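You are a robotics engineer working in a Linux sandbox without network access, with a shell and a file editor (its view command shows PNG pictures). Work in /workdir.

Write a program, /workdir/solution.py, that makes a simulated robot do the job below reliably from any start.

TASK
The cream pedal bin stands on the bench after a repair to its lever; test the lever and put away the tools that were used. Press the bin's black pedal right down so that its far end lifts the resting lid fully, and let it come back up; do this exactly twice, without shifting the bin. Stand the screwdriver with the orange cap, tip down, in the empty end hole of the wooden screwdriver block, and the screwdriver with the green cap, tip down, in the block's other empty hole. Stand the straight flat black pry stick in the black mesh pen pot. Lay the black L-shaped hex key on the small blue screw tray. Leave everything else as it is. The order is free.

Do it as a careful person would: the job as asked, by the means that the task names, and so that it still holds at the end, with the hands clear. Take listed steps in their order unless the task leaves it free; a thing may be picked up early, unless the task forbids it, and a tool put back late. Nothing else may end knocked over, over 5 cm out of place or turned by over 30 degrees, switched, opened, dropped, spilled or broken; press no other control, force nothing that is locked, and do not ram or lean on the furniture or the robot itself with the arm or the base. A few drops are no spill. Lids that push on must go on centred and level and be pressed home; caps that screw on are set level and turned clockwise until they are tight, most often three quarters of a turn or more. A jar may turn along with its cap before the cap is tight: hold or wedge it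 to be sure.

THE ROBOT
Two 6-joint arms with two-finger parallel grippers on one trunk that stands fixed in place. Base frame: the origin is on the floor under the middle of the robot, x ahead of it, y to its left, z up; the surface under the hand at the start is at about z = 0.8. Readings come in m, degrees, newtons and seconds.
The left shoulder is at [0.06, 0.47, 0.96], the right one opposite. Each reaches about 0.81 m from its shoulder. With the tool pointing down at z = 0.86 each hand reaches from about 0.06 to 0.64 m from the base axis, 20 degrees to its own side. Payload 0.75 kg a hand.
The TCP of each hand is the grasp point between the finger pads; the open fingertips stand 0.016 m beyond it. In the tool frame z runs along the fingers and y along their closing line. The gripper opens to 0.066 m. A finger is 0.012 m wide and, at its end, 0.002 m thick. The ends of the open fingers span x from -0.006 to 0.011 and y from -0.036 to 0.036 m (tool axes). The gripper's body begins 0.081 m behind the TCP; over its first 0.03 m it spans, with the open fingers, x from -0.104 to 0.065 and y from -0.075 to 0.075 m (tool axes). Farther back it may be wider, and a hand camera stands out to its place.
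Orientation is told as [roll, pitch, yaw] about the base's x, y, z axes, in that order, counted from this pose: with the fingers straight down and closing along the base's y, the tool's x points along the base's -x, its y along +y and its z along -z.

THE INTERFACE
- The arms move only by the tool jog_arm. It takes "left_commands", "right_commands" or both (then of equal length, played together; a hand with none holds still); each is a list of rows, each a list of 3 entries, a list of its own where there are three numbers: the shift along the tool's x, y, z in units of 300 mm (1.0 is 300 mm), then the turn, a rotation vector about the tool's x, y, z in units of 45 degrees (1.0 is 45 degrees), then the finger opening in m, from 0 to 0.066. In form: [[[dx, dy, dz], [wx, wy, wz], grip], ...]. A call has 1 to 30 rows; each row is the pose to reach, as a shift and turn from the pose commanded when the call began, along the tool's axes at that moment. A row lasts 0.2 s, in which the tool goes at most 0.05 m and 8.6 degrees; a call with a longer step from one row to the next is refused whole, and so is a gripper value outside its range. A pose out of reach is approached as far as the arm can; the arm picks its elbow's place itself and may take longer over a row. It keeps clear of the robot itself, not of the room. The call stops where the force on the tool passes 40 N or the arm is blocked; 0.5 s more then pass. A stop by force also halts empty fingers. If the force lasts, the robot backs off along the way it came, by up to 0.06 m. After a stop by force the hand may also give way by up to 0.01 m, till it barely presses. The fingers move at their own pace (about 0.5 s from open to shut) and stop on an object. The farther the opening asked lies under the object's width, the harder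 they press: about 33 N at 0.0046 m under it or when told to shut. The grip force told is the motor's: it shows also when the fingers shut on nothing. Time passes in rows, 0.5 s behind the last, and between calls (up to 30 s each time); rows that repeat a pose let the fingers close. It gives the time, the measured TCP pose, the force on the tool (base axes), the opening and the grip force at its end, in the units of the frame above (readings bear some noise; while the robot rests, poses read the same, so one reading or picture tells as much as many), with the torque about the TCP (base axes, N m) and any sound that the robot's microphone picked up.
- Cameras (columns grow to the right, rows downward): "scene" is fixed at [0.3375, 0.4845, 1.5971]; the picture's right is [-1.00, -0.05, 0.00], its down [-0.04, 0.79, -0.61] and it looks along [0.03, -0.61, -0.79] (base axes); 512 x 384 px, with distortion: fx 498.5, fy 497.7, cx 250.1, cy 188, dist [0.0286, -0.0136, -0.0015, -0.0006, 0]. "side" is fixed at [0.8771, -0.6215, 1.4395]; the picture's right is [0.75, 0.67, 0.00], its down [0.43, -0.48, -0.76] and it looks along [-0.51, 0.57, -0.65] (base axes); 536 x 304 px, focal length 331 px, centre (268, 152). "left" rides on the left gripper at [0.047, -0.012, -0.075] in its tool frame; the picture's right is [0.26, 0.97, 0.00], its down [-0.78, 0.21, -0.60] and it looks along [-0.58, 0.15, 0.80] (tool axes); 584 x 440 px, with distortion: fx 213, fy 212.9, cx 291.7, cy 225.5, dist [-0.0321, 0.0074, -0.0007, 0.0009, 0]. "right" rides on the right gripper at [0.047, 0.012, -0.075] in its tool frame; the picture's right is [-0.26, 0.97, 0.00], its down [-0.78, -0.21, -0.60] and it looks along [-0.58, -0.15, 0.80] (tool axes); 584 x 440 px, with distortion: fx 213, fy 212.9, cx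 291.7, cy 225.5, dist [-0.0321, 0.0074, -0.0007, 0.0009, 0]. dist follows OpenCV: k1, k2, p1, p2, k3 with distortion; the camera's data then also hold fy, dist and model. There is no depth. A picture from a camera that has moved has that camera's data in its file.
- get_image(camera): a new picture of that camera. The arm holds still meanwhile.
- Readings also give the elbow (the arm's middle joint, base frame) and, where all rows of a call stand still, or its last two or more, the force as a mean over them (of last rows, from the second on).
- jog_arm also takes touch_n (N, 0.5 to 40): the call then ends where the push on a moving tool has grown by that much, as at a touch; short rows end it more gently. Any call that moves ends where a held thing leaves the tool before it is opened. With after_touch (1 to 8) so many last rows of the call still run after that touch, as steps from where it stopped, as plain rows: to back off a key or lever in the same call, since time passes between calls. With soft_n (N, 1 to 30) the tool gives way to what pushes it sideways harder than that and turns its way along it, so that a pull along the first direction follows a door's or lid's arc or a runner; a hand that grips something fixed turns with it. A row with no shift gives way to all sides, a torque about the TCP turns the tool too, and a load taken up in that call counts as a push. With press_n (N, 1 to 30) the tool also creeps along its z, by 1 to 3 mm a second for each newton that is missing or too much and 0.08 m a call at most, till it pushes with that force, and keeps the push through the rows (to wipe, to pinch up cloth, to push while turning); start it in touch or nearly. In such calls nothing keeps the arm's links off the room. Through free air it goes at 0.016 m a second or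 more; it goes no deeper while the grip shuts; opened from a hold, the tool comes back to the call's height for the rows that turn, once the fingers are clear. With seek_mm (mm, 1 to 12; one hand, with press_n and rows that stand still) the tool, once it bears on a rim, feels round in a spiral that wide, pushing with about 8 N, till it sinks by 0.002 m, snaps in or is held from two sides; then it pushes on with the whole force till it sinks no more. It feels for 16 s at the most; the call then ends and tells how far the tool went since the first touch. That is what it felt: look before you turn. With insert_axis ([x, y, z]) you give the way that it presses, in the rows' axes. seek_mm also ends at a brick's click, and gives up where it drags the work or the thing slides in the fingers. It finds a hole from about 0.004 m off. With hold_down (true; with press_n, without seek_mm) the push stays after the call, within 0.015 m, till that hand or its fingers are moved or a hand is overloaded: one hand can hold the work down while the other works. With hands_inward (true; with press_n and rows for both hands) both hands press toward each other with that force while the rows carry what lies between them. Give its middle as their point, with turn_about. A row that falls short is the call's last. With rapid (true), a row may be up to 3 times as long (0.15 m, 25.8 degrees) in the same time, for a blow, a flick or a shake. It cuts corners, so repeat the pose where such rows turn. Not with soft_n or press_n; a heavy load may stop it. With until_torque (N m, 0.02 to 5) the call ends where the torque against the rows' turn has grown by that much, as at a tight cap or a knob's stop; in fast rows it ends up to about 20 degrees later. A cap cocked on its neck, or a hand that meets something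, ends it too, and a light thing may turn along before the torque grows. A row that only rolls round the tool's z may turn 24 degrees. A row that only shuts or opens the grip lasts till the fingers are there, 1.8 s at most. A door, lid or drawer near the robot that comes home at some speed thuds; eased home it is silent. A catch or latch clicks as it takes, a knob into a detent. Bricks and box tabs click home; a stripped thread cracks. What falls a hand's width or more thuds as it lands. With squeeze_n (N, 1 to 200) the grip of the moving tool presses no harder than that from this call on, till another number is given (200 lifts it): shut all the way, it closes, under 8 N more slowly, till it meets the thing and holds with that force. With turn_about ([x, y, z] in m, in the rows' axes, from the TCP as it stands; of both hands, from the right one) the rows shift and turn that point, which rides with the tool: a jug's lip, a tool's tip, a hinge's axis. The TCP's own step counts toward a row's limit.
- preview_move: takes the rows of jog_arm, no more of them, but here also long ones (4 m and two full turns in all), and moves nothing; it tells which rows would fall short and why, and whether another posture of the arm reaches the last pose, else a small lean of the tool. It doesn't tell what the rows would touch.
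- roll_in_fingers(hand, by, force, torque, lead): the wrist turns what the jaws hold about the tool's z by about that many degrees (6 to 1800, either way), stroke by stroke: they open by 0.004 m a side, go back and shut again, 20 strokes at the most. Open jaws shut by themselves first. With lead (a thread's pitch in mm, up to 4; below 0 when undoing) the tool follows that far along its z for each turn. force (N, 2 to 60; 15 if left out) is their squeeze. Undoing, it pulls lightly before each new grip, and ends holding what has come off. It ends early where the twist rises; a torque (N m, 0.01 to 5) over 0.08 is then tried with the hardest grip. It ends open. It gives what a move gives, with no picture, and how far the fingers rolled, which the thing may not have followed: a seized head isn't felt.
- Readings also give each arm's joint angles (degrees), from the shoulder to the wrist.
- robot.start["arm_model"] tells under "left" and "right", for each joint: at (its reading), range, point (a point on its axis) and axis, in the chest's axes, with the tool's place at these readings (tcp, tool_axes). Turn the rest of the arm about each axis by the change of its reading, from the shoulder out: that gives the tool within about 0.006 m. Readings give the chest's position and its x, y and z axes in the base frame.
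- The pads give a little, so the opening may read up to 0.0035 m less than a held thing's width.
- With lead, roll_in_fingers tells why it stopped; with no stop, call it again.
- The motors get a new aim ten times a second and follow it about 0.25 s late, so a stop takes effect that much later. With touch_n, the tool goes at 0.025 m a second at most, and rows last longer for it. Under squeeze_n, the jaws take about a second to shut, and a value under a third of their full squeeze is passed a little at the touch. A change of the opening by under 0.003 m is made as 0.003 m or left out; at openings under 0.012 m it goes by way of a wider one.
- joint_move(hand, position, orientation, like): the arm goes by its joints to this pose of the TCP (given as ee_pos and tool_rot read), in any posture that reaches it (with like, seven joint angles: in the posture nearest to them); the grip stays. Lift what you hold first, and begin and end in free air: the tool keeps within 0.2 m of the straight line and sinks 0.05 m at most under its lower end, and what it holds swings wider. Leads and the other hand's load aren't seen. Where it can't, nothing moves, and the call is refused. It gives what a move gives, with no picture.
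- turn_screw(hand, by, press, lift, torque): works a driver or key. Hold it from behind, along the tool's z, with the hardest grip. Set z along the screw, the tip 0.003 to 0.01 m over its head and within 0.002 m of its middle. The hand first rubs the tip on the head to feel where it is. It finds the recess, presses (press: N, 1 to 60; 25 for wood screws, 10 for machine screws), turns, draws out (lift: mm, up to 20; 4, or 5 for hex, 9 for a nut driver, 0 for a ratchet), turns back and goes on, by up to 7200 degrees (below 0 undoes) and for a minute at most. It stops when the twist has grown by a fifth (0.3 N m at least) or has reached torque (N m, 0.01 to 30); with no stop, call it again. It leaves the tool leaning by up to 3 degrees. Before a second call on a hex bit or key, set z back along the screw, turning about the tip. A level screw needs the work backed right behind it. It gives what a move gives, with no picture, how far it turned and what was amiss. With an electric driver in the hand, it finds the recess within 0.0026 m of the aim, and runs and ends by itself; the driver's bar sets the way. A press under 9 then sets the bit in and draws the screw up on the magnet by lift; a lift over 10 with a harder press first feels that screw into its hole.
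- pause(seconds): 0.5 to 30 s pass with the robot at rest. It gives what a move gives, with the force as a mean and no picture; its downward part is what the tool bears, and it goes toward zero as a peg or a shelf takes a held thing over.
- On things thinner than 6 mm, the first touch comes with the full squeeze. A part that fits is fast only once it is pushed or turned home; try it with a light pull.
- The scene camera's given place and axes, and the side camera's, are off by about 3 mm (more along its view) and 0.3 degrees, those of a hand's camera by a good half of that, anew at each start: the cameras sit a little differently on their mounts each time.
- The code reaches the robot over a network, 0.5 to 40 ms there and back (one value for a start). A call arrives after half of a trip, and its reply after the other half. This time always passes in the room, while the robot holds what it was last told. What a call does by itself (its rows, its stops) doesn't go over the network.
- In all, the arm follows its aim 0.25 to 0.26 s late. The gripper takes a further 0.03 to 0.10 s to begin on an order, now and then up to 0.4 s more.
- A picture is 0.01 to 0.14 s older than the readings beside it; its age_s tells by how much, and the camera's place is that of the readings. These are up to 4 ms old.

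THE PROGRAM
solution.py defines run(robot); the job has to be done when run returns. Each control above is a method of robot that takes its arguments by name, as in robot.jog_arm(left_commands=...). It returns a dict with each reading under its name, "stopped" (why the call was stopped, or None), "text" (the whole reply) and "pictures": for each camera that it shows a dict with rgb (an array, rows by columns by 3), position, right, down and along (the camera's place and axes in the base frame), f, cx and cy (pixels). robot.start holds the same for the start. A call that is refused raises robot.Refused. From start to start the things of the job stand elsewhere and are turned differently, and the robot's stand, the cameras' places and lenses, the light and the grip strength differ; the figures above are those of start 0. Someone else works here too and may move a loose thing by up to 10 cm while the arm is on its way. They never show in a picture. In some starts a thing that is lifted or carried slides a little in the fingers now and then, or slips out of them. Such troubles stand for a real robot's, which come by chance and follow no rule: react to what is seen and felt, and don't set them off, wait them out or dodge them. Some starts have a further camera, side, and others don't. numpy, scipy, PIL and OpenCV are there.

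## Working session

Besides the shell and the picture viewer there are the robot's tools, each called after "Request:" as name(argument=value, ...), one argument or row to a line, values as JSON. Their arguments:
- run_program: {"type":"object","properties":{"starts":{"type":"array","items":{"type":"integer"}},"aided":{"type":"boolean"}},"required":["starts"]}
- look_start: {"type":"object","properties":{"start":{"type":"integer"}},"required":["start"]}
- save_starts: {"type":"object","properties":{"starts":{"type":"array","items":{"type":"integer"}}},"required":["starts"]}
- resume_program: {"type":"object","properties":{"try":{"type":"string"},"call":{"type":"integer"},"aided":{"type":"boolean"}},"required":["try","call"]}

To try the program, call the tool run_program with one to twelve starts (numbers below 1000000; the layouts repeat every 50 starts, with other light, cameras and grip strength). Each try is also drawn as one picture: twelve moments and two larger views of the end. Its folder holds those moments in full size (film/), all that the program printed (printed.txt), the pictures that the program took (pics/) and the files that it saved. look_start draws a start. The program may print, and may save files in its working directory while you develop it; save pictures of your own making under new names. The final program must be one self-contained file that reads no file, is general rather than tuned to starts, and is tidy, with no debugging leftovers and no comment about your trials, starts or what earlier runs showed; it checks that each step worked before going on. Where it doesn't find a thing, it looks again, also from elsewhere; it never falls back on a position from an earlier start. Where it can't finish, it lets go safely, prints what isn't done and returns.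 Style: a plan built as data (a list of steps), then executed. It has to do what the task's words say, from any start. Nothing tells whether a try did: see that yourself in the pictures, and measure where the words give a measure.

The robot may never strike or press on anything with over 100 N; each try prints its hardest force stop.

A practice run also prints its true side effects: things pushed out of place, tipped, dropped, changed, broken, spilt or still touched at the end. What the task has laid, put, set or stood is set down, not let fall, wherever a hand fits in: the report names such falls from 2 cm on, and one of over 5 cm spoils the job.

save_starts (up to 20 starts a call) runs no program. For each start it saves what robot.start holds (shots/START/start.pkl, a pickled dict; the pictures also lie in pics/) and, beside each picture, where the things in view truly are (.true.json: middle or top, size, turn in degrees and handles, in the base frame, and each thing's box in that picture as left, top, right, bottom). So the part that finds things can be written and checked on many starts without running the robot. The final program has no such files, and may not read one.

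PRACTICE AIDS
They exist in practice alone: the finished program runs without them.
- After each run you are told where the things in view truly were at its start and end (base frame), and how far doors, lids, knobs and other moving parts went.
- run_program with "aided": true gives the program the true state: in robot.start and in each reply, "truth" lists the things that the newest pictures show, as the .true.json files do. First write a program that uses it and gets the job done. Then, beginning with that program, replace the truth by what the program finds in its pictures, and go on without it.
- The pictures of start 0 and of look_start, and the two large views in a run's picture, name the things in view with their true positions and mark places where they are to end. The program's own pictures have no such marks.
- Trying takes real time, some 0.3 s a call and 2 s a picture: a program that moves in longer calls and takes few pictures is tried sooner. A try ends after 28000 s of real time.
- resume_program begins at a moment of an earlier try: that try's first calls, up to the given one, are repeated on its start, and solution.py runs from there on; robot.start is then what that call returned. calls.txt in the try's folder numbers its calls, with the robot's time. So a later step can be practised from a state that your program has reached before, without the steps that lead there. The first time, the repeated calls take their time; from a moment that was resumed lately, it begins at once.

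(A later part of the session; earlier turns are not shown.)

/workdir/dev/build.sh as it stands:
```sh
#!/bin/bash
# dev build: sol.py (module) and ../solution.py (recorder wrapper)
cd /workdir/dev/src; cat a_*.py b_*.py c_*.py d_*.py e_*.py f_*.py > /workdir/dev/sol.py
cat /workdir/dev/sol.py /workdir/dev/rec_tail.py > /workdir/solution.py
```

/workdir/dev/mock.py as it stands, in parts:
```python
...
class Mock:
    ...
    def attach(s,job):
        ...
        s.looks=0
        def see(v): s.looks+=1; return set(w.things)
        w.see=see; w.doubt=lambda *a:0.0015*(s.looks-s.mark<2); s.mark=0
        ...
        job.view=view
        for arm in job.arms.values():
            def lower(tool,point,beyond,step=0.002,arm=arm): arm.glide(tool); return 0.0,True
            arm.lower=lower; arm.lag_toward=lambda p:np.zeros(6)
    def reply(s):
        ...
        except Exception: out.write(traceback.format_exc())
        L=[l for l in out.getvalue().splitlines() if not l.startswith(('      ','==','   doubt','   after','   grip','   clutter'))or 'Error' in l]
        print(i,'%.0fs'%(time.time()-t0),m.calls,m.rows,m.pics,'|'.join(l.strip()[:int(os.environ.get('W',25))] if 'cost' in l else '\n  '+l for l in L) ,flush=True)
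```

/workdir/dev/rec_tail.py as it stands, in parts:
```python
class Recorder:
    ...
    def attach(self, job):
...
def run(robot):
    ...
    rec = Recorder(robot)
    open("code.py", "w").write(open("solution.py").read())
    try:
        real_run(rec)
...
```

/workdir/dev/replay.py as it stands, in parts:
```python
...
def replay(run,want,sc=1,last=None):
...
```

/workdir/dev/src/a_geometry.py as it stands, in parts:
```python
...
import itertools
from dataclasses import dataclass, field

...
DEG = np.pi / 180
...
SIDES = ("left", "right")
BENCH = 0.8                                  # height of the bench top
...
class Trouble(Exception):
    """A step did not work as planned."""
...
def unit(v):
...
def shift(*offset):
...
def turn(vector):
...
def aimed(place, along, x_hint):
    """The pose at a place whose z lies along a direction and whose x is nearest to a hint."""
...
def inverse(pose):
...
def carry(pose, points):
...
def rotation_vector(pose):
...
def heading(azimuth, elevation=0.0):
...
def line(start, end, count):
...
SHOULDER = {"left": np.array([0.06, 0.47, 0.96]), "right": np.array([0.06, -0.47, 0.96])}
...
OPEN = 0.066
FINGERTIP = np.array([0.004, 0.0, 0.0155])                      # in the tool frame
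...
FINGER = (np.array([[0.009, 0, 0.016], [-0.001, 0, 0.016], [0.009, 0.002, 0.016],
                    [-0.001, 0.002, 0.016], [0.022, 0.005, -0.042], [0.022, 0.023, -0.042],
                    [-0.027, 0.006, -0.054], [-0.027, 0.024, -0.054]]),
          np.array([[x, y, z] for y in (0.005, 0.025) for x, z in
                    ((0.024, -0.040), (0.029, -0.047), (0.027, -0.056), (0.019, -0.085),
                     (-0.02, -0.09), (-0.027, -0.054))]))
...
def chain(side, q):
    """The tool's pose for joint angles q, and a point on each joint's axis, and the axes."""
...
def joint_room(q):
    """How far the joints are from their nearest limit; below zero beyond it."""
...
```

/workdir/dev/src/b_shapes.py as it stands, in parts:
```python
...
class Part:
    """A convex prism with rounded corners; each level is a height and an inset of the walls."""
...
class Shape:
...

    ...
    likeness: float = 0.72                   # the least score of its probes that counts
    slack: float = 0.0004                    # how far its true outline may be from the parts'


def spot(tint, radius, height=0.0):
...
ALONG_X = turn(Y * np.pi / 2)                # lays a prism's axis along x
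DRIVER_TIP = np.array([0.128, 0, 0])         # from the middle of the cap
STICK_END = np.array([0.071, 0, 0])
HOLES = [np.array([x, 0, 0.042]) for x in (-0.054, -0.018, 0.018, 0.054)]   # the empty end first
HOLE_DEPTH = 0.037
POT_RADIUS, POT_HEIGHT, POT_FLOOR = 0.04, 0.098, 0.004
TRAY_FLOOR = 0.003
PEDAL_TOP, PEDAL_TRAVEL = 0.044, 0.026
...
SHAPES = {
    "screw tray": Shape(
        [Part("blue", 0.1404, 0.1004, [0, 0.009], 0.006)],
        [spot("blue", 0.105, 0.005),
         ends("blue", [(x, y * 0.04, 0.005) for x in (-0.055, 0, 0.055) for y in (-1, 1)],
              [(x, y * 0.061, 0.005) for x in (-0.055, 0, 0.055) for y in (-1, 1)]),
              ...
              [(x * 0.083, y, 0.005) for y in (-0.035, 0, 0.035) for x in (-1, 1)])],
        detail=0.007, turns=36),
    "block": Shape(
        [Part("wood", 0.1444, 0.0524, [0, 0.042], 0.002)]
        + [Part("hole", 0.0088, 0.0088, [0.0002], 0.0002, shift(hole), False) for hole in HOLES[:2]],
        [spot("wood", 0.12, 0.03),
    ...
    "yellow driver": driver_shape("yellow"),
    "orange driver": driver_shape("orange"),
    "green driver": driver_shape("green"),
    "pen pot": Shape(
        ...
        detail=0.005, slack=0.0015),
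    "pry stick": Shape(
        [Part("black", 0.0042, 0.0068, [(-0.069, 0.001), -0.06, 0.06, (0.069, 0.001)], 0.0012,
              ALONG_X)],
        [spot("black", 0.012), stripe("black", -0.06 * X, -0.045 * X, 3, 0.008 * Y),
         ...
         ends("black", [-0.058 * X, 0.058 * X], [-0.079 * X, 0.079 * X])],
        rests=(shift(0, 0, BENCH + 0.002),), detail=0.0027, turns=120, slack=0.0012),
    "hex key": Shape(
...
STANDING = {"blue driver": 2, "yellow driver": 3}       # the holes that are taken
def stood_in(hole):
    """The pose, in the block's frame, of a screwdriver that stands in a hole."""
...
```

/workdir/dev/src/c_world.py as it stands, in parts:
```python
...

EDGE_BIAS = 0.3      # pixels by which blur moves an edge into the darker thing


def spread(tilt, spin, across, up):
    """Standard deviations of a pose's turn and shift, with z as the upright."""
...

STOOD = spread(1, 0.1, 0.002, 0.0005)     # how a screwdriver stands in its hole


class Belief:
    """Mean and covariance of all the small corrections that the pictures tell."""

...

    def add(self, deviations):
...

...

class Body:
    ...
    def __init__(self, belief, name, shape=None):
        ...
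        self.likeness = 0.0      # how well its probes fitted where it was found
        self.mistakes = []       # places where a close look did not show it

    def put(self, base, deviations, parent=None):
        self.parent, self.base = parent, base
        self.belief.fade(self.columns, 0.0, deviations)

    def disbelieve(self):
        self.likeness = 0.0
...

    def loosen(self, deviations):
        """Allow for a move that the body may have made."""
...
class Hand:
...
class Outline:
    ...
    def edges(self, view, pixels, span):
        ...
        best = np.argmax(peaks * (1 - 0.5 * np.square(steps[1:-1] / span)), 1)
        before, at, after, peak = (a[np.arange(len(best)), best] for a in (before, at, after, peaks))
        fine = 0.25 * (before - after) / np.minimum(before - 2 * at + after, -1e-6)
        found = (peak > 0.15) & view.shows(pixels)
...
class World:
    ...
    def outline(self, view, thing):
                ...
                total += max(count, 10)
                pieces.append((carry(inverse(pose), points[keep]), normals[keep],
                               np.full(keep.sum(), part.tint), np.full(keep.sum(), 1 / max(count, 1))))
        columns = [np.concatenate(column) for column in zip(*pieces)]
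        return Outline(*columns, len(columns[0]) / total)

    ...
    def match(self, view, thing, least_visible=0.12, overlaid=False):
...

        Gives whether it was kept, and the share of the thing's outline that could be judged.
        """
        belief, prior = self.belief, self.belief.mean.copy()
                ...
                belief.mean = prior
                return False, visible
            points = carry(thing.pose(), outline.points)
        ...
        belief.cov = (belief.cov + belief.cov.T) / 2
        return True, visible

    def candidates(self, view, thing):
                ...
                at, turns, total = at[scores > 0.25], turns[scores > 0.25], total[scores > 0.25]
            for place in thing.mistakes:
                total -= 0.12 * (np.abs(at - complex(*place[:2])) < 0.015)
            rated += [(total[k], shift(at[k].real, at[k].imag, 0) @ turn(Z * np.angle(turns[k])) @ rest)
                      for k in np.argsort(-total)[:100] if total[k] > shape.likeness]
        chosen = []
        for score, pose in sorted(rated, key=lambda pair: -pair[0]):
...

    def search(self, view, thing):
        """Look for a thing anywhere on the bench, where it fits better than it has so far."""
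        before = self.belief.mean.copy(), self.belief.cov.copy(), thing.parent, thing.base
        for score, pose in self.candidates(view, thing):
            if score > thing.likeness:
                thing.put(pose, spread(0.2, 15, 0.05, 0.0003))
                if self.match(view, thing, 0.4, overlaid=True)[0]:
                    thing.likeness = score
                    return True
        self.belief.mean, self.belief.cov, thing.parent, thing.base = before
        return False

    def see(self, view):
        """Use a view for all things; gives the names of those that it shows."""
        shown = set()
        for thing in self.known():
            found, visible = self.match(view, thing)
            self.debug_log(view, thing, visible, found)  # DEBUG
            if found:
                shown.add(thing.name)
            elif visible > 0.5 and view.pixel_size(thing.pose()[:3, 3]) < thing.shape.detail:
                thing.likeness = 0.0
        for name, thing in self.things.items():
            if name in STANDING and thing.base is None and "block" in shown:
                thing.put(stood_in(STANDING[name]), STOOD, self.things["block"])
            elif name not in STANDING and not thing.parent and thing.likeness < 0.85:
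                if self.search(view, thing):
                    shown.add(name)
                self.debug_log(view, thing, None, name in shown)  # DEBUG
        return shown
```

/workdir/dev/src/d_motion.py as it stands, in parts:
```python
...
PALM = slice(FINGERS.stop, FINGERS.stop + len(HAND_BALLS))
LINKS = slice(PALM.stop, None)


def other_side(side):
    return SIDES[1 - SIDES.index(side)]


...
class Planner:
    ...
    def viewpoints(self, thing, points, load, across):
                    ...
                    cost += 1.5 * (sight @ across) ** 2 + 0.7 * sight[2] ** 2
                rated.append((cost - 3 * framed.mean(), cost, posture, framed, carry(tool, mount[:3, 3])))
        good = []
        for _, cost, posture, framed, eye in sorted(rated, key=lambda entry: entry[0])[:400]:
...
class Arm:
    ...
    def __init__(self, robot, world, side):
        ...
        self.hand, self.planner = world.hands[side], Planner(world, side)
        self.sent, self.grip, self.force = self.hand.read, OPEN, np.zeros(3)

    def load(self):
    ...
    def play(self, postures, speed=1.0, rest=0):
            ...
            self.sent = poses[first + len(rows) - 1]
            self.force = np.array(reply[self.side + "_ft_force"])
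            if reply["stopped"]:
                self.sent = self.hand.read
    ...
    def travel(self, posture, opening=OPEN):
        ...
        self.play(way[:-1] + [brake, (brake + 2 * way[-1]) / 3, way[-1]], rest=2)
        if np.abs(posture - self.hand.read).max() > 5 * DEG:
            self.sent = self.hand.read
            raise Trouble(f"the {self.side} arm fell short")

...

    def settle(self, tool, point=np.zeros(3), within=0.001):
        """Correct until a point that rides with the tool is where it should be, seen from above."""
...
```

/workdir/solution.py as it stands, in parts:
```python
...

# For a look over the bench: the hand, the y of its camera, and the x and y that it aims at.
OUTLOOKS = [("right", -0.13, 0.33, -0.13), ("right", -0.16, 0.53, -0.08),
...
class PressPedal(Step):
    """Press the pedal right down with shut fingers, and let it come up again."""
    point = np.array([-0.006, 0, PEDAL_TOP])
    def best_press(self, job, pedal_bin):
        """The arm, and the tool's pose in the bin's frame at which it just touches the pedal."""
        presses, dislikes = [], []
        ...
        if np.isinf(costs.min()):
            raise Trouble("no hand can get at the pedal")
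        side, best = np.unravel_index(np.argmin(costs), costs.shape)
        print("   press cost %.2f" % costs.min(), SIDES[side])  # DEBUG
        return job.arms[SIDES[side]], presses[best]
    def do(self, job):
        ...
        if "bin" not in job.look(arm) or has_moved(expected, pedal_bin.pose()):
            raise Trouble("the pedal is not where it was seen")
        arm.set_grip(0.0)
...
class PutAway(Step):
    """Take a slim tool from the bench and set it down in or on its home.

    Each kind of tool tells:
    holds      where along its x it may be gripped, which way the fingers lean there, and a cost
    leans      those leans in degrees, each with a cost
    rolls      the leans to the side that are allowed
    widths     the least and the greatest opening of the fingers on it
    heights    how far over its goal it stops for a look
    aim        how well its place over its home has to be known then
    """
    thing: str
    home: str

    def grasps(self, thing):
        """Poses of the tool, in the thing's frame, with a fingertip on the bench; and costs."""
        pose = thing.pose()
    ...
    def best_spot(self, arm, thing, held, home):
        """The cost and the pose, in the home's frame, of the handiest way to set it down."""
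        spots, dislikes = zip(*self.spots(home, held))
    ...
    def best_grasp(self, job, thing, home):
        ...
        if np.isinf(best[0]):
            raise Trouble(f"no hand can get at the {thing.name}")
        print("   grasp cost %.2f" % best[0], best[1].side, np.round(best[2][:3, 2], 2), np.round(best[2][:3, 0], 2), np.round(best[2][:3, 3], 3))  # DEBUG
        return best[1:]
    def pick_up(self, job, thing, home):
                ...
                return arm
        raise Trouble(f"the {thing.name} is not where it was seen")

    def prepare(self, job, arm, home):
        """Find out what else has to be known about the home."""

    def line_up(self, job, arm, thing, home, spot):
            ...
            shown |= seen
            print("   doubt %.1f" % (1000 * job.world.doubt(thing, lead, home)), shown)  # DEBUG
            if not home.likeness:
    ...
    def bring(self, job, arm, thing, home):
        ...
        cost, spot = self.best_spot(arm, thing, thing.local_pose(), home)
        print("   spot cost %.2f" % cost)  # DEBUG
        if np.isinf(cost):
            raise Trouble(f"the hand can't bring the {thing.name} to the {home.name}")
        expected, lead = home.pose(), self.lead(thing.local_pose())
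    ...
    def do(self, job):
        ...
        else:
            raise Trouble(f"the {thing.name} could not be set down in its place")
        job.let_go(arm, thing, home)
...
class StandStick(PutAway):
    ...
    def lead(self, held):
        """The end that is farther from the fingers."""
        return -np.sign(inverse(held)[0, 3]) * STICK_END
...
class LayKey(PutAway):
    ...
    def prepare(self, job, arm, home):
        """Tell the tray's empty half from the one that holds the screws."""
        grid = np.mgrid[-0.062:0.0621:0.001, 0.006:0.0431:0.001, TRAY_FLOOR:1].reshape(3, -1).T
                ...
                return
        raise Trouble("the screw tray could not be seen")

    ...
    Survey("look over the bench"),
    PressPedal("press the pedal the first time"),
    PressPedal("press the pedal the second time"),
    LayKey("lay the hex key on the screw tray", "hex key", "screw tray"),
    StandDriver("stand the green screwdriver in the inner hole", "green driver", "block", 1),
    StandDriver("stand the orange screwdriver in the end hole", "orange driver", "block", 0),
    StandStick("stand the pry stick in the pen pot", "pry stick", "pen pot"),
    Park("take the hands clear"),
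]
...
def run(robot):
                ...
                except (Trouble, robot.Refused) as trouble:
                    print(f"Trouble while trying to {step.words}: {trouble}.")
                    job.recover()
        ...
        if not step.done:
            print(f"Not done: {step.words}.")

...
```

View /workdir/dev/s1.png

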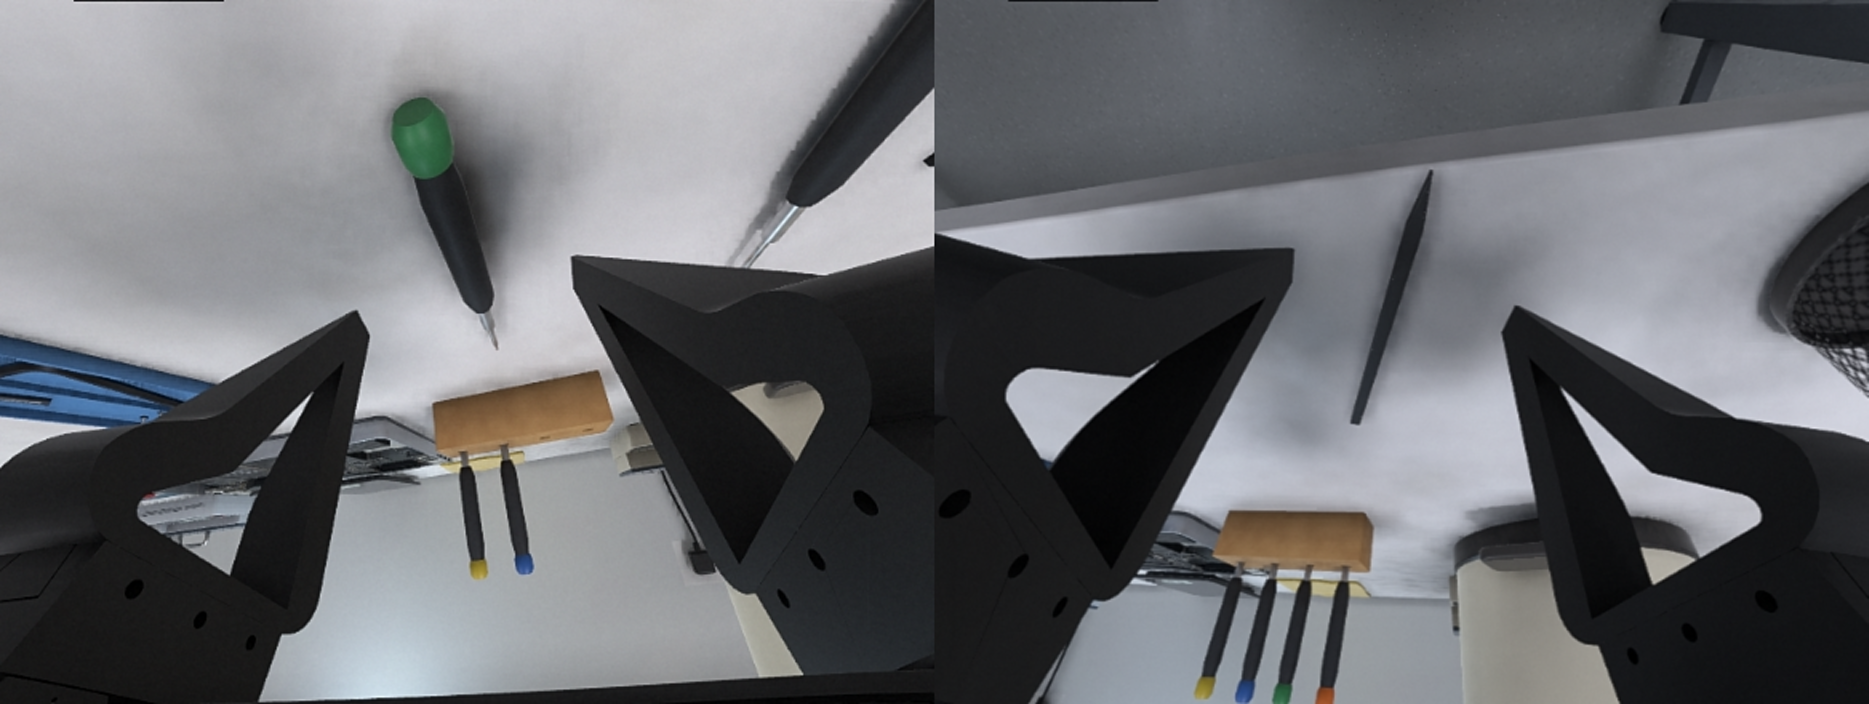

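```bash
cd /workdir/dev; cp -r src src_v1; python - <<'E'
import re
def sub(path, old, new):
    s=open(path).read(); assert s.count(old)==1,(path,old,s.count(old)); open(path,'w').write(s.replace(old,new))
a,b,c,d='src/a_geometry.py','src/b_shapes.py','src/c_world.py','src/d_motion.py'
sub(a,'from dataclasses import dataclass, field','from dataclasses import dataclass')
sub(b,'''    slack: float = 0.0004                    # how far its true outline may be from the parts'
''','''    slack: float = 0.0004                    # how far its true outline may be from the parts'
    two_way: bool = False                    # whether it looks the same after half a turn
''')
sub(b,'detail=0.007, turns=36),','detail=0.007, turns=36, two_way=True),')
sub(b,'''[Part("black", 0.0042, 0.0068, [(-0.069, 0.001), -0.06, 0.06, (0.069, 0.001)], 0.0012,
              ALONG_X)],''','''[Part("black", 0.0042, 0.0068, [(-0.0705, 0.001), -0.06, 0.06, (0.0705, 0.001)], 0.0012,
              ALONG_X)],''')
sub(b,'detail=0.0027, turns=120, slack=0.0012),','detail=0.0027, turns=120, slack=0.0012, two_way=True),')
sub(b,'''        rests=(shift(0, 0, BENCH + 0.002),), detail=0.0027, turns=120, slack=0.0012, two_way=True),''','''        rests=(shift(0, 0, BENCH + 0.002),), detail=0.0027, turns=120, slack=0.0012,
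        two_way=True),''')
sub(b,'''        + [Part("hole", 0.0088, 0.0088, [0.0002], 0.0002, shift(hole), False) for hole in HOLES[:2]],''','''        + [Part("hole", 0.0088, 0.0088, [0.0002], 0.0002, shift(hole), solid=False)
           for hole in HOLES[:2]],''')
sub(c,'''STOOD = spread(1, 0.1, 0.002, 0.0005)     # how a screwdriver stands in its hole
''','''STOOD = spread(1, 0.1, 0.002, 0.0005)     # how a screwdriver stands in its hole
NUDGED = spread(0, 2, 0.004, 0)           # how a touch may move a thing
''')
sub(c,'''    def loosen(self, deviations):''','''    def mistakes_at(self, places):
        """How often it was wrongly believed near places, given as complex numbers."""
        return sum(np.abs(places - complex(*place[:2])) < 0.015 for place in self.mistakes)

    def loosen(self, deviations):''')
sub(c,'''        before, at, after, peak = (a[np.arange(len(best)), best] for a in (before, at, after, peaks))
''','''        rows = np.arange(len(best))
        before, at, after, peak = (values[rows, best] for values in (before, at, after, peaks))
''')
sub(c,'''                pieces.append((carry(inverse(pose), points[keep]), normals[keep],
                               np.full(keep.sum(), part.tint), np.full(keep.sum(), 1 / max(count, 1))))
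''','''                pieces.append((carry(inverse(pose), points[keep]), normals[keep],
                               np.full(keep.sum(), part.tint),
                               np.full(keep.sum(), 1 / max(count, 1))))
''')
sub(c,'''        Gives whether it was kept, and the share of the thing's outline that could be judged.
''','''        Gives the share of the edges that agree (0 unless the fit is kept), and the share of the
        thing's outline that could be judged.
''')
s=open(c).read().replace('return False, visible','return 0.0, visible').replace('return True, visible','return agreeing, visible'); open(c,'w').write(s)
sub(c,'''            for place in thing.mistakes:
                total -= 0.12 * (np.abs(at - complex(*place[:2])) < 0.015)
            rated += [(total[k], shift(at[k].real, at[k].imag, 0) @ turn(Z * np.angle(turns[k])) @ rest)
                      for k in np.argsort(-total)[:100] if total[k] > shape.likeness]
''','''            total -= 0.12 * thing.mistakes_at(at)
            for k in np.argsort(-total)[:min(100, np.sum(total > shape.likeness))]:
                place = shift(at[k].real, at[k].imag, 0)
                rated.append((total[k], place @ turn(Z * np.angle(turns[k])) @ rest))
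''')
s=open(c).read(); i=s.index('    def search(self'); s=s[:i]+'''    def search(self, view, thing):
        """Look for a thing anywhere on the bench, where it fits better than it has so far."""
        before = self.belief.mean.copy(), self.belief.cov.copy(), thing.parent, thing.base
        facing = X if thing.base is None else thing.pose()[:3, 0]
        for score, pose in self.candidates(view, thing):
            if score > thing.likeness:
                if thing.shape.two_way and pose[:3, 0] @ facing < 0:
                    pose = pose @ turn(Z * np.pi)
                thing.put(pose, spread(0.2, 15, 0.05, 0.0003))
                if self.match(view, thing, 0.4, overlaid=True)[0]:
                    thing.likeness = score
                    return True
        self.belief.mean, self.belief.cov, thing.parent, thing.base = before
        return False

    def follow(self, view, thing):
        """Match a thing where it is believed to be or a little way off; gives whether it is."""
        agreeing, visible = self.match(view, thing)
        if not agreeing and visible > 0.3:
            before = self.belief.cov.copy()
            thing.loosen(thing.play)
            agreeing = self.match(view, thing)[0]
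            self.debug_log(view, thing, visible, 0)  # DEBUG
            if not agreeing:
                self.belief.cov = before
        self.debug_log(view, thing, visible, agreeing)  # DEBUG
        place = thing.pose()[:3, 3]
        coarseness = view.pixel_size(place) / thing.shape.detail
        if visible > 0.5 and coarseness < 1 and not agreeing:
            thing.likeness = 0.0
        elif visible > 0.5 and coarseness < 0.5 and not thing.mistakes_at(complex(*place[:2])):
            thing.likeness = max(thing.likeness, 0.9 * agreeing * visible)
        return agreeing > 0

    def see(self, view):
        """Use a view for all things; gives those that it shows."""
        shown = {thing for thing in self.known() if self.follow(view, thing)}
        for name, thing in self.things.items():
            if name in STANDING:
                if thing.base is None and self.things["block"] in shown:
                    thing.put(stood_in(STANDING[name]), STOOD, self.things["block"])
            elif not thing.parent and thing.likeness < SURE:
                if self.search(view, thing):
                    shown.add(thing)
                self.debug_log(view, thing, None, thing in shown)  # DEBUG
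        return shown
'''; open(c,'w').write(s)
sub(c,'''EDGE_BIAS = 0.3      # pixels by which blur moves an edge into the darker thing
''','''EDGE_BIAS = 0.3      # pixels by which blur moves an edge into the darker thing
SURE = 0.85          # the likeness from which a thing is no longer searched for elsewhere
''')
sub(c,'''        self.mistakes = []       # places where a close look did not show it

    def put(self, base, deviations, parent=None):
        self.parent, self.base = parent, base
''','''        self.mistakes = []       # places where a close look did not show it
        self.play = NUDGED       # how it may move unnoticed

    def put(self, base, deviations, parent=None):
        self.parent, self.base = parent, base
        self.play = 2 * deviations if parent else NUDGED
''')
# motion
sub(d,'''LINKS = slice(PALM.stop, None)
''','''LINKS = slice(PALM.stop, None)
STIFFNESS = np.array([6, 6, 9, 3, 3, 3])                      # of the joints, in N m a degree
SLACK = np.array([0.3, 2.2, 0.8, 0.6, 0.9, 0.4]) * DEG        # what friction takes of a turn back
LEAST_LAG = np.array([-0.3, -0.5, -0.6, -0.9, -0.7, -0.8]) * DEG     # reading less command
MOST_LAG = np.array([0.3, 2.2, 0.9, 0.9, 0.7, 0.8]) * DEG
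''')
sub(d,'''                rated.append((cost - 3 * framed.mean(), cost, posture, framed, carry(tool, mount[:3, 3])))
''','''                eye = carry(tool, mount[:3, 3])
                rated.append((cost - 3 * framed.mean(), cost, posture, framed, eye))
''')
sub(d,'''        self.sent, self.grip, self.force = self.hand.read, OPEN, np.zeros(3)
''','''        self.sent, self.grip = self.hand.read - MOST_LAG * [0, 0.25, 0, 0, 0, 0], OPEN
''')
sub(d,'''            self.force = np.array(reply[self.side + "_ft_force"])
''','''            self.force = np.array(reply[self.side + "_ft_force"])  # DEBUG
''')
sub(d,'''        if np.abs(posture - self.hand.read).max() > 5 * DEG:
            self.sent = self.hand.read
''','''        self.sent = self.hand.read - np.clip(self.hand.read - self.sent, LEAST_LAG, MOST_LAG)
        if np.abs(posture - self.hand.read).max() > 5 * DEG:
''')
s=open(d).read(); i=s.index('    def settle(self'); s=s[:i]+'''    def settle(self, tool, point, within):
        """Bring a point that rides with the tool to its place in a pose, from above.

        Each joint arrives turning the way it will turn on when the tool sinks farther, so that
        its friction doesn't swerve the tool then.
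        """
        up = self.hand.posture(shift(0.01 * Z) @ tool) - self.hand.posture(tool)
        back = np.where(up > 0.02 * DEG, 1, -1) * (np.maximum(np.abs(up), 0.3 * DEG) + SLACK)
        back[1] = -abs(back[1])
        for _ in range(6):
            lead = carry(self.hand.pose(self.sent), point) - carry(self.hand.pose(), point)
            goal = self.hand.posture(shift(lead) @ tool)
            self.play([goal + back], 0.3)
            self.play([goal], 0.15)
            miss = carry(tool, point) - carry(self.hand.pose(), point)
            print("      settle", np.round(miss * 1000, 1), np.round((self.hand.read - self.sent) / DEG, 2))  # DEBUG
            if np.linalg.norm(miss[:2]) < within and abs(miss[2]) < 0.004:
                return

    def descent(self, point, step):
        """From a settled pose, sink step by step, and straight although a push bends the arm.

        Yields how far a point of the tool has sunk, and how far it trails its command.
        """
        start, sent = carry(self.hand.pose(), point), self.hand.pose(self.sent)
        _, pivots, axes = chain(self.side, self.hand.read)
        levers = np.cross(axes, start - pivots)
        give = levers.T @ (levers[:, 2] / STIFFNESS)
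        sideways, trail = give / give[2] - Z, 0.0
        for depth in itertools.count(step, step):
            self.play([self.hand.posture(shift(-depth * Z - max(trail, 0) * sideways) @ sent)])
            sunk = (start - carry(self.hand.pose(), point))[2]
            trail = depth - sunk
            print("      low", np.round((carry(self.hand.pose(), point) - start) * 1000, 1), "trail %.1f" % (1000 * trail), self.force)  # DEBUG
            yield sunk, trail

    def lower(self, tool, point, beyond, step=0.003):
        """Sink until something bears the hand, or to a little beyond a pose; then stop pushing.

        Gives the height of a point of the tool over its place in that pose.
        """
        height, trails = (carry(self.hand.pose(), point) - carry(tool, point))[2], [0.0, 0.0]
        for sunk, trail in self.descent(point, step):
            if trail - trails[-2] > 0.004 or trail > 0.012:
                self.play([self.hand.posture(shift((trail - 0.001) * Z) @ self.hand.pose(self.sent))])
                return height - sunk
            if sunk > height + beyond:
                return height - sunk
            trails.append(trail)

    def rise(self):
        """Lift the hand straight out of wherever it is."""
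        height = min(BENCH + 0.2 - self.hand.pose()[2, 3], 0.06)
        tool = shift(height * Z) @ self.hand.pose()
        if height > 0.005 and joint_room(self.hand.posture(tool)) > -5 * DEG:
            self.glide(tool)

    def park(self):
        """Get out of the other arm's way, unless the hand holds something."""
        place = SHOULDER[self.side] + [0.2, 0, 0.14]
        if not self.load():
            self.travel(self.hand.posture(aimed(place, -Z, -X)))
'''; open(d,'w').write(s)
sub(d,'''            if trail - trails[-2] > 0.004 or trail > 0.012:
                self.play([self.hand.posture(shift((trail - 0.001) * Z) @ self.hand.pose(self.sent))])
                return height - sunk
''','''            if trail - trails[-2] > 0.004 or trail > 0.012:
                eased = shift((trail - 0.001) * Z) @ self.hand.pose(self.sent)
                self.play([self.hand.posture(eased)])
                return height - sunk
''')
E
cat > src/e_job.py <<'E'


# ---------------------------------------------------------------- looking and handling

# For a look over the bench: the hand, the y of its camera, and the x and y that it aims at.
OUTLOOKS = [("right", -0.13, 0.33, -0.13), ("right", -0.16, 0.53, -0.08),
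            ("right", -0.36, 0.40, -0.36), ("left", 0.10, 0.33, 0.08),
            ("left", 0.14, 0.50, 0.14), ("left", 0.28, 0.38, 0.28),
            ("left", 0.42, 0.42, 0.44), ("left", -0.02, 0.42, -0.02),
            ("right", -0.02, 0.27, 0.0), ("right", -0.26, 0.30, -0.26),
            ("right", -0.30, 0.56, -0.28), ("right", -0.50, 0.42, -0.52)]
FIRST_OUTLOOKS = 6
TALL = ("bin", "block", "pen pot")
PICK_RISE = 0.07         # how far over a thing the hand stops for a look
PICK_PLAY = 0.012        # how much wider than the thing the fingers come down
RELEASE_PLAY = 0.008
EMPTY = 0.0015           # the opening under which the fingers hold nothing
GRIPPED = np.array([2 * DEG, 4 * DEG, 1.5 * DEG, 0.003, 0.0006, 0.002])      # in the tool frame
SLID = np.array([0.3 * DEG, 4 * DEG, 0.3 * DEG, 0.003, 0.0001, 0.002])


def has_moved(thing, expected):
    """Whether a thing has been lost from sight or is well off the pose that was planned with."""
    pose = thing.pose()
    return (not thing.likeness or np.linalg.norm((pose - expected)[:3, 3]) > 0.015
            or np.linalg.norm(rotation_vector(pose @ inverse(expected))) > 12 * DEG)


class Job:
    """Both arms and the cameras, and what the steps of the plan have in common."""

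    def __init__(self, robot):
        self.robot, self.world = robot, World()
        self.world.note(robot.start)
        self.things = self.world.things
        self.arms = {side: Arm(robot, self.world, side) for side in SIDES}
        self.latest = None                   # the newest view of a hand's camera
        self.lay = self.taken_at = None      # the poses of thing and tool at the last pick
        robot.attach(self)  # DEBUG
        for side in SIDES:
            self.world.see(self.world.view(side, robot.start["pictures"][side]))

    def view(self, camera):
        return self.world.view(camera, self.robot.get_image(camera=camera)["pictures"][camera])

    def look(self, arm):
        """Take a picture with a hand's camera; gives the things that it shows."""
        self.latest = self.view(arm.side)
        return self.world.see(self.latest)

    def other(self, arm):
        return self.arms[other_side(arm.side)]

    def look_out(self, side, eye_y, *target):
        """Look over a part of the bench, if that hand is free and can get there."""
        arm = self.arms[side]
        tool = arm.planner.aiming(np.array([0.25, eye_y, 1.13]), np.array([*target, BENCH]))
        posture = arm.hand.posture(tool)
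        if not arm.load() and joint_room(posture) > 0:
            self.other(arm).park()
            if arm.planner.room([posture], OPEN)[0] > 0:
                arm.travel(posture)
                self.look(arm)

    def find(self, *needed):
        """Look round for the things that are needed or tall, where their place isn't known."""
        for thing in [*needed, *map(self.things.get, TALL)]:
            outlooks = OUTLOOKS[::-1] if thing.base is None else sorted(
                OUTLOOKS, key=lambda outlook: np.linalg.norm(outlook[2:] - thing.pose()[:2, 3]))
            for outlook in outlooks:
                if not thing.likeness:
                    self.look_out(*outlook)
            if not thing.likeness and thing in needed:
                raise Trouble(f"the {thing.name} was not found")

    def inspect(self, arm, thing, points, across=None):
        """Look at points by a thing from one viewpoint after another; yields what is seen."""
        for posture in arm.planner.viewpoints(thing, points, arm.load(), across)[:3]:
            arm.travel(posture)
            yield self.look(arm)

    def is_at_hand(self, arm, thing, expected):
        """Whether a close look shows a thing about where it was expected."""
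        if thing not in self.look(arm):
            thing.disbelieve()
        return not has_moved(thing, expected)

    def take(self, arm, thing, grasp, widths):
        """Pick a thing up with the tool at a pose in its frame; gives whether it was there."""
        expected, opening = thing.pose(), widths[1] + PICK_PLAY
        arm.travel(arm.hand.posture(shift(PICK_RISE * Z) @ expected @ grasp))
        thing.loosen(NUDGED)
        if not self.is_at_hand(arm, thing, expected):
            return False
        arm.glide(shift(0.03 * Z) @ thing.pose() @ grasp)
        if not self.is_at_hand(arm, thing, expected):
            return False
        tool = thing.pose() @ grasp
        if arm.planner.room([arm.hand.posture(tool)], opening, touched=thing)[0] < -0.003:
            return False
        arm.set_grip(opening)
        arm.settle(shift(0.018 * Z) @ tool, FINGERTIP, 0.0012)
        height = arm.lower(tool, FINGERTIP, 0.005)
        if height > 0.007:
            raise Trouble(f"the fingers did not reach the bench beside the {thing.name}")
        self.lay, self.taken_at = thing.pose(), arm.hand.pose()
        thing.put(inverse(grasp), GRIPPED, arm.hand)
        arm.set_grip(0.0)
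        print("   grip", arm.hand.opening, "height %.1f" % (1000 * height))  # DEBUG
        if not widths[0] < arm.hand.opening < widths[1]:
            self.let_go(arm, thing)
            raise Trouble(f"the fingers did not close on the {thing.name}")
        arm.glide(shift(0.03 * Z) @ arm.hand.pose())
        self.check_hold(arm, thing)
        return True

    def check_hold(self, arm, thing):
        """See how a thing lies in the fingers by now; gives all the things that are seen."""
        if arm.hand.opening < EMPTY:
            raise Trouble(f"the {thing.name} has left the fingers")
        thing.loosen(SLID)
        return self.look(arm)

    def let_go(self, arm, thing, home=None):
        """Open the fingers a little and draw them away; but for a home, the thing is lost."""
        pose = thing.pose()
        if home:
            thing.put(inverse(home.pose()) @ pose, spread(3, 3, 0.003, 0.002), home)
            home.loosen(NUDGED / 4)
        else:
            thing.put(shift((pose - self.lay)[:2, 3], 0) @ self.lay, NUDGED)
            thing.likeness = 0.0
        arm.set_grip(min(arm.hand.opening + RELEASE_PLAY, OPEN))
        arm.glide(arm.hand.pose() @ shift(-0.035 * Z))

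    def free_hands(self):
        """Lay back what a hand still holds, and lift the hands clear."""
        for arm in self.arms.values():
            if arm.load():
                arm.set_grip(0.0)
                if arm.hand.opening > EMPTY:
                    arm.rise()
                    self.other(arm).park()
                    arm.travel(arm.hand.posture(shift(PICK_RISE * Z) @ self.taken_at))
                    arm.settle(shift(0.04 * Z) @ self.taken_at, FINGERTIP, 0.004)
                    arm.lower(self.taken_at, FINGERTIP, 0.005)
                self.let_go(arm, arm.load()[0])
            arm.rise()
E
cat > src/f_steps.py <<'E'


# ---------------------------------------------------------------- the kinds of steps

@dataclass
class Step:
    words: str
    done = False
    failures = 0

    def varied(self, job, costs):
        """Costs with some chance added, so that a choice that failed isn't simply repeated."""
        return costs + job.world.random.uniform(0, 0.3 * self.failures, len(costs))


class Survey(Step):
    def do(self, job):
        for outlook in OUTLOOKS[:FIRST_OUTLOOKS]:
            job.look_out(*outlook)
        self.done = True


class Park(Step):
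    def do(self, job):
        for arm in job.arms.values():
            arm.park()
        self.done = True


class PressPedal(Step):
    """Press the pedal right down with shut fingers, and let it come up again."""

    def best_press(self, job, pedal_bin):
        """The arm, and the tool's pose in the bin's frame at which it just touches the pedal."""
        presses, dislikes = [], []
        for aside, azimuth, tilt, roll in itertools.product(
                (0, -0.028, 0.028), range(-80, 81, 20), range(10, 51, 10), range(0, 360, 90)):
            along = heading(azimuth * DEG, (tilt - 90) * DEG)
            presses.append(aimed([-0.006, aside, PEDAL_TOP], along, -Z) @ turn(Z * roll * DEG)
                           @ shift(-FINGERTIP))
            dislikes.append(15 * abs(aside) + abs(azimuth) / 150 + tilt / 60 + roll % 180 / 200)
        tools = [pedal_bin.pose() @ shift(-PEDAL_TRAVEL * Z) @ press for press in presses]
        costs = np.array([self.varied(job, dislikes)
                          + arm.planner.costs(tools, PEDAL_TRAVEL + PICK_RISE, 0, pedal_bin)
                          for arm in job.arms.values()])
        if np.isinf(costs.min()):
            raise Trouble("no hand can get at the pedal")
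        side, best = np.unravel_index(np.argmin(costs), costs.shape)
        print("   press cost %.2f" % costs.min(), SIDES[side], np.round(presses[best][:3, 2], 2), np.round(presses[best][:3, 0], 2), np.round(carry(presses[best], FINGERTIP), 3))  # DEBUG
        return job.arms[SIDES[side]], presses[best]

    def push(self, arm, tool):
        """Push until the pedal has gone its whole way and yields no farther."""
        depths = [(carry(tool, FINGERTIP) - carry(arm.hand.pose(), FINGERTIP))[2]] * 3
        for sunk, trail in arm.descent(FINGERTIP, 0.003):
            depths.append(depths[0] + sunk)
            self.done |= depths[-1] > PEDAL_TRAVEL - 0.01 and trail > 0.006
            if (self.done and depths[-1] - depths[-4] < 0.002 or trail > 0.045
                    or depths[-1] > PEDAL_TRAVEL + 0.01):
                return

    def do(self, job):
        pedal_bin = job.things["bin"]
        job.find(pedal_bin)
        arm, press = self.best_press(job, pedal_bin)
        job.other(arm).park()
        expected = pedal_bin.pose()
        arm.travel(arm.hand.posture(shift(PICK_RISE * Z) @ expected @ press))
        if not job.is_at_hand(arm, pedal_bin, expected):
            raise Trouble("the pedal is not where it was seen")
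        arm.set_grip(0.0)
        tool = pedal_bin.pose() @ press
        arm.settle(shift(0.018 * Z) @ tool, FINGERTIP, 0.002)
        job.look(arm)
        if has_moved(pedal_bin, expected):
            raise Trouble("the bin has been moved")
        fixed = [name for name in job.robot.start["pictures"] if name not in SIDES]  # DEBUG
        [job.view(name) for name in fixed]  # DEBUG
        self.push(arm, tool)
        [job.view(name) for name in fixed]  # DEBUG
        arm.glide(shift(0.03 * Z) @ tool, 0.1)
        if not self.done:
            raise Trouble("the pedal was not felt to go right down")
        arm.glide(shift(PICK_RISE * Z) @ tool)
        if pedal_bin not in job.look(arm):
            raise Trouble("the pedal was not seen to come back up")


@dataclass
class PutAway(Step):
    """Take a slim tool from the bench and set it down in or on its home.

    Each kind of tool tells:
    holds      where along its x it may be gripped, which way the fingers lean there, and a cost
    leans      those leans in degrees, each with a cost
    rolls      the leans to the side that are allowed
    blind      a cost for having the hand's camera on the side that the fingers lean to
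    widths     the least and the greatest opening of the fingers on it
    mouth      how far it sinks into its home
    aim        how well it has to be lined up over that
    leeway     how far over its goal it may come to rest
    lead()     its point that is lined up
    spots()    its poses in the home's frame, each with a cost
    """
    thing: str
    home: str
    clearance = 0.025        # over the home's mouth while it is lined up
    stride = 0.003           # of the steps by which it sinks
    offsets = (0, 0, 0, 0)   # from the goal, for one attempt after another, as complex numbers

    def grasps(self, thing):
        """Poses of the tool, in the thing's frame, with a fingertip on the bench; and costs."""
        pose = thing.pose()
        half = (self.widths[1] + PICK_PLAY) / 2
        corners = np.vstack([FINGER[0][:2] + half * Y, FINGER[0][:2] - half * Y])
        for (place, sense, first), (lean, second), roll, flip in itertools.product(
                self.holds, self.leans, self.rolls, (-1, 1)):
            axis = unit(pose[:3, 0] * [1, 1, 0]) * sense
            tool = (shift(carry(pose, place * X)) @ turn(axis * roll * DEG)
                    @ aimed(np.zeros(3), axis * np.tan(lean * DEG) - Z, axis * flip)
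                    @ shift(-FINGERTIP[0] * X))
            tool = tool @ shift((BENCH - carry(tool, corners)[:, 2].min()) / tool[2, 2] * Z)
            yield inverse(pose) @ tool, first + second + abs(roll) / 20 + self.blind * (flip > 0)

    def best_spot(self, job, arm, thing, held, home):
        """The cost and the pose, in the home's frame, of the handiest way to set it down."""
        spots, dislikes = zip(*self.spots(held))
        tools = [home.pose() @ spot @ inverse(held) for spot in spots]
        costs = self.varied(job, dislikes) + arm.planner.costs(
            tools, self.mouth + 0.03, self.widths[1] + RELEASE_PLAY, home, (thing, held))
        return costs.min(), spots[np.argmin(costs)]

    def best_grasp(self, job, thing, home):
        grasps, dislikes = zip(*self.grasps(thing))
        options, best = [], (np.inf,)
        for arm in job.arms.values():
            costs = self.varied(job, dislikes) + arm.planner.costs(
                [thing.pose() @ grasp for grasp in grasps], PICK_RISE,
                self.widths[1] + PICK_PLAY, thing)
            options += [(cost, arm, grasp) for cost, grasp in zip(costs, grasps)]
        for cost, arm, grasp in sorted(options, key=lambda option: option[0]):
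            if cost < best[0]:
                cost += self.best_spot(job, arm, thing, inverse(grasp), home)[0]
                best = min(best, (cost, arm, grasp), key=lambda option: option[0])
        if np.isinf(best[0]):
            raise Trouble(f"no hand can get at the {thing.name}")
        print("   grasp cost %.2f" % best[0], best[1].side, np.round(best[2][:3, 2], 2), np.round(best[2][:3, 0], 2), np.round(best[2][:3, 3], 3))  # DEBUG
        return best[1:]

    def pick_up(self, job, thing, home):
        for _ in range(4):
            job.find(home, thing)
            arm, grasp = self.best_grasp(job, thing, home)
            job.other(arm).park()
            if job.take(arm, thing, grasp, self.widths):
                return arm
            arm.rise()
        raise Trouble(f"the {thing.name} is not where it was seen")

    def prepare(self, job, arm, home):
        """Find out what else has to be known about the home."""

    def miss(self, thing, home, spot):
        """The way from the thing's leading point to that point's goal."""
        return carry(home.pose() @ spot - thing.pose(), self.lead(thing.local_pose()))

    def ask_other_hand(self, job, arm, thing, home, shown):
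        """Unless it is sure where the thing is over its home, look at both from the side."""
        lead, other = self.lead(thing.local_pose()), job.other(arm)
        points = carry(thing.pose(), [lead, np.zeros(3)])
        points = np.vstack([points, points[0] - self.clearance * Z])
        sights = job.inspect(other, thing, points, arm.hand.pose()[:3, 2])
        for seen in itertools.chain([set()], sights):
            shown |= seen
            print("   doubt %.1f" % (1000 * job.world.doubt(thing, lead, home)), thing in shown, home in shown)  # DEBUG
            if {thing, home} <= shown and job.world.doubt(thing, lead, home) < self.aim:
                break
        other.park()

    def line_up(self, job, arm, thing, home, spot):
        """Carry the thing to just over a spot; gives whether it and its home are seen there."""
        def goal(height):
            return shift(height * Z) @ home.pose() @ spot @ inverse(thing.local_pose())

        expected, shown, over = home.pose(), set(), self.mouth + self.clearance
        behind = shift(-0.1 * goal(0)[:2, 2], 0.015) @ goal(over)
        posture = arm.hand.posture(behind)
        if joint_room(posture) > 0 and arm.planner.room([posture], 0.014, arm.load())[0] > 0:
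            arm.travel(posture)
            shown = job.check_hold(arm, thing)
        if has_moved(home, expected):
            return False
        arm.travel(arm.hand.posture(goal(over + 0.015)))
        for again in range(4):
            lead = carry(thing.local_pose(), self.lead(thing.local_pose()))
            arm.settle(goal(over), lead, 0.6 * self.aim)
            shown |= job.check_hold(arm, thing)
            if not again:
                self.ask_other_hand(job, arm, thing, home, shown)
            print("   miss", np.round(1000 * self.miss(thing, home, spot), 1))  # DEBUG
            if has_moved(home, expected) or not {thing, home} <= shown:
                return False
            if np.linalg.norm(self.miss(thing, home, spot)[:2]) < self.aim:
                break
        return True

    def bring(self, job, arm, thing, home, offset):
        """Carry the thing to its home and lower it there; gives whether it has got in."""
        job.find(home)
        job.other(arm).park()
        self.prepare(job, arm, home)
        cost, spot = self.best_spot(job, arm, thing, thing.local_pose(), home)
        print("   spot cost %.2f" % cost)  # DEBUG
        if np.isinf(cost):
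            raise Trouble(f"the hand can't bring the {thing.name} to the {home.name}")
        spot = shift(offset.real, offset.imag, 0) @ spot
        if not self.line_up(job, arm, thing, home, spot):
            return False
        held = thing.local_pose()
        arm.lower(home.pose() @ spot @ inverse(held), carry(held, self.lead(held)), 0.012,
                  self.stride)
        job.check_hold(arm, thing)
        print("   rest", np.round(1000 * self.miss(thing, home, spot), 1))  # DEBUG
        return -self.miss(thing, home, spot)[2] < self.leeway

    def confirm(self, job, arm, thing, home):
        """See that the thing has stayed in its home, or at least doesn't lie beside it."""
        sights = job.inspect(arm, thing, carry(thing.pose(), line(-0.04 * X, 0.04 * X, 3)))
        for shown in itertools.chain([job.look(arm)], sights):
            print("   after", thing in shown, np.round(thing.local_pose()[:3, 3], 4), np.round(thing.local_pose()[:3, 0], 2))  # DEBUG
            if thing in shown:
                return
            thing.likeness = SURE
            if job.world.search(job.latest, thing):
                self.done = False
                raise Trouble(f"the {thing.name} did not stay in its place")

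    def do(self, job):
        thing, home = job.things[self.thing], job.things[self.home]
        arm = self.pick_up(job, thing, home)
        for offset in self.offsets:
            if self.bring(job, arm, thing, home, offset):
                break
            arm.rise()
        else:
            raise Trouble(f"the {thing.name} could not be set down in its place")
        self.done = True
        job.let_go(arm, thing, home)
        arm.set_grip(OPEN)
        self.confirm(job, arm, thing, home)


@dataclass
class StandDriver(PutAway):
    hole: int
    holds = ((0.03, 1, 0.0), (0.02, 1, 0.1), (0.042, 1, 0.1))
    leans = ((30, 0.0), (18, 0.2), (5, 0.5))
    rolls = (0, -14, 14)
    blind = 0.8
    widths = (0.0105, 0.0145)
    mouth, clearance = HOLE_DEPTH, 0.012
    aim, leeway = 0.0012, 0.007
    offsets = (0, 0, 0.003j, -0.003j, 0.003, -0.003)

    def lead(self, held):
        return DRIVER_TIP

    def spots(self, held):
        for spin in range(0, 360, 10):
            yield stood_in(self.hole) @ turn(X * spin * DEG), 0.0


class StandStick(PutAway):
    holds = tuple((sense * back, -sense, cost) for sense in (1, -1)
                  for back, cost in ((0.052, 0.0), (0.045, 0.2)))
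    leans = ((0, 0.0), (12, 0.1), (24, 0.5))
    rolls = (0,)
    blind = 0.5
    widths = (0.003, 0.0075)
    mouth, stride = POT_HEIGHT, 0.005
    aim, leeway = 0.004, 0.025

    def lead(self, held):
        """The end that is farther from the fingers."""
        return -np.sign(inverse(held)[0, 3]) * STICK_END

    def spots(self, held):
        foot = self.lead(held)
        fingers = inverse(held)[:3, 2]
        upright = inverse(aimed(foot, -foot, fingers))
        for azimuth, lean in itertools.product(range(0, 360, 15), (24, 14)):
            offset = 0.022 - POT_HEIGHT * np.tan(lean * DEG)
            yield (turn(Z * azimuth * DEG) @ shift(offset, 0, POT_FLOOR) @ turn(Y * lean * DEG)
                   @ upright, (24 - lean) / 50)


class LayKey(PutAway):
    holds = ((0.012, 1, 0.0), (0.0, 1, 0.1), (0.024, 1, 0.1), (-0.015, 1, 0.4))
    leans = ((0, 0.0), (-14, 0.4), (14, 0.4))
    rolls = (0,)
    blind = 0.0
    widths = (0.002, 0.0065)
    mouth = 0.006
    aim, leeway = 0.002, 0.008
    half = 1                 # the side of the tray that is empty

    def lead(self, held):
        return np.zeros(3)

    def prepare(self, job, arm, home):
        """Tell the tray's empty half from the one that holds the screws."""
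        grid = np.mgrid[-0.062:0.0621:0.001, 0.006:0.0431:0.001, TRAY_FLOOR:1].reshape(3, -1).T
        corners = [(x, y, 0) for x in (-0.07, 0, 0.07) for y in (-0.05, 0, 0.05)]
        for _ in range(2):
            job.find(home)
            for shown in job.inspect(arm, home, carry(home.pose(), corners)):
                if home in shown:
                    view, clutter = job.latest, {}
                    for half in (1, -1):
                        pixels = view.project(carry(home.pose(), grid * [1, half, 1]))[0]
                        blue = view.lookup(view.tints["blue"], pixels[view.shows(pixels)])
                        clutter[half] = np.sum(blue < 0.6 * np.median(blue))
                    print("   clutter", clutter)  # DEBUG
                    self.half = min(clutter, key=clutter.get)
                    return
        raise Trouble("the screw tray could not be seen")

    def spots(self, held):
        lying = SHAPES[self.thing].rests[int(held[2, 2] > 0)]
        slant = turn(-Z * np.arctan2(0.033, 0.092)) @ shift(-0.0014, -0.0012, 0)
        for way in (0, np.pi):
            yield (shift(0, self.half * 0.025, TRAY_FLOOR - BENCH) @ turn(Z * way) @ lying @ slant,
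                   0.0)


# ---------------------------------------------------------------- the job

TRIES = 6


def make_plan():
    return [
        Survey("look over the bench"),
        PressPedal("press the pedal the first time"),
        PressPedal("press the pedal the second time"),
        LayKey("lay the hex key on the screw tray", "hex key", "screw tray"),
        StandDriver("stand the green screwdriver in the inner hole", "green driver", "block", 1),
        StandDriver("stand the orange screwdriver in the end hole", "orange driver", "block", 0),
        StandStick("stand the pry stick in the pen pot", "pry stick", "pen pot"),
        Park("take the hands clear"),
    ]


def run(robot):
    """Work through the plan; a step that fails is tried again before the last one."""
    job, plan = Job(robot), make_plan()
    queue = list(plan)
    while queue:
        step = queue.pop(0)
        try:
            print("==", step.words)  # DEBUG
            job.free_hands()
            step.do(job)
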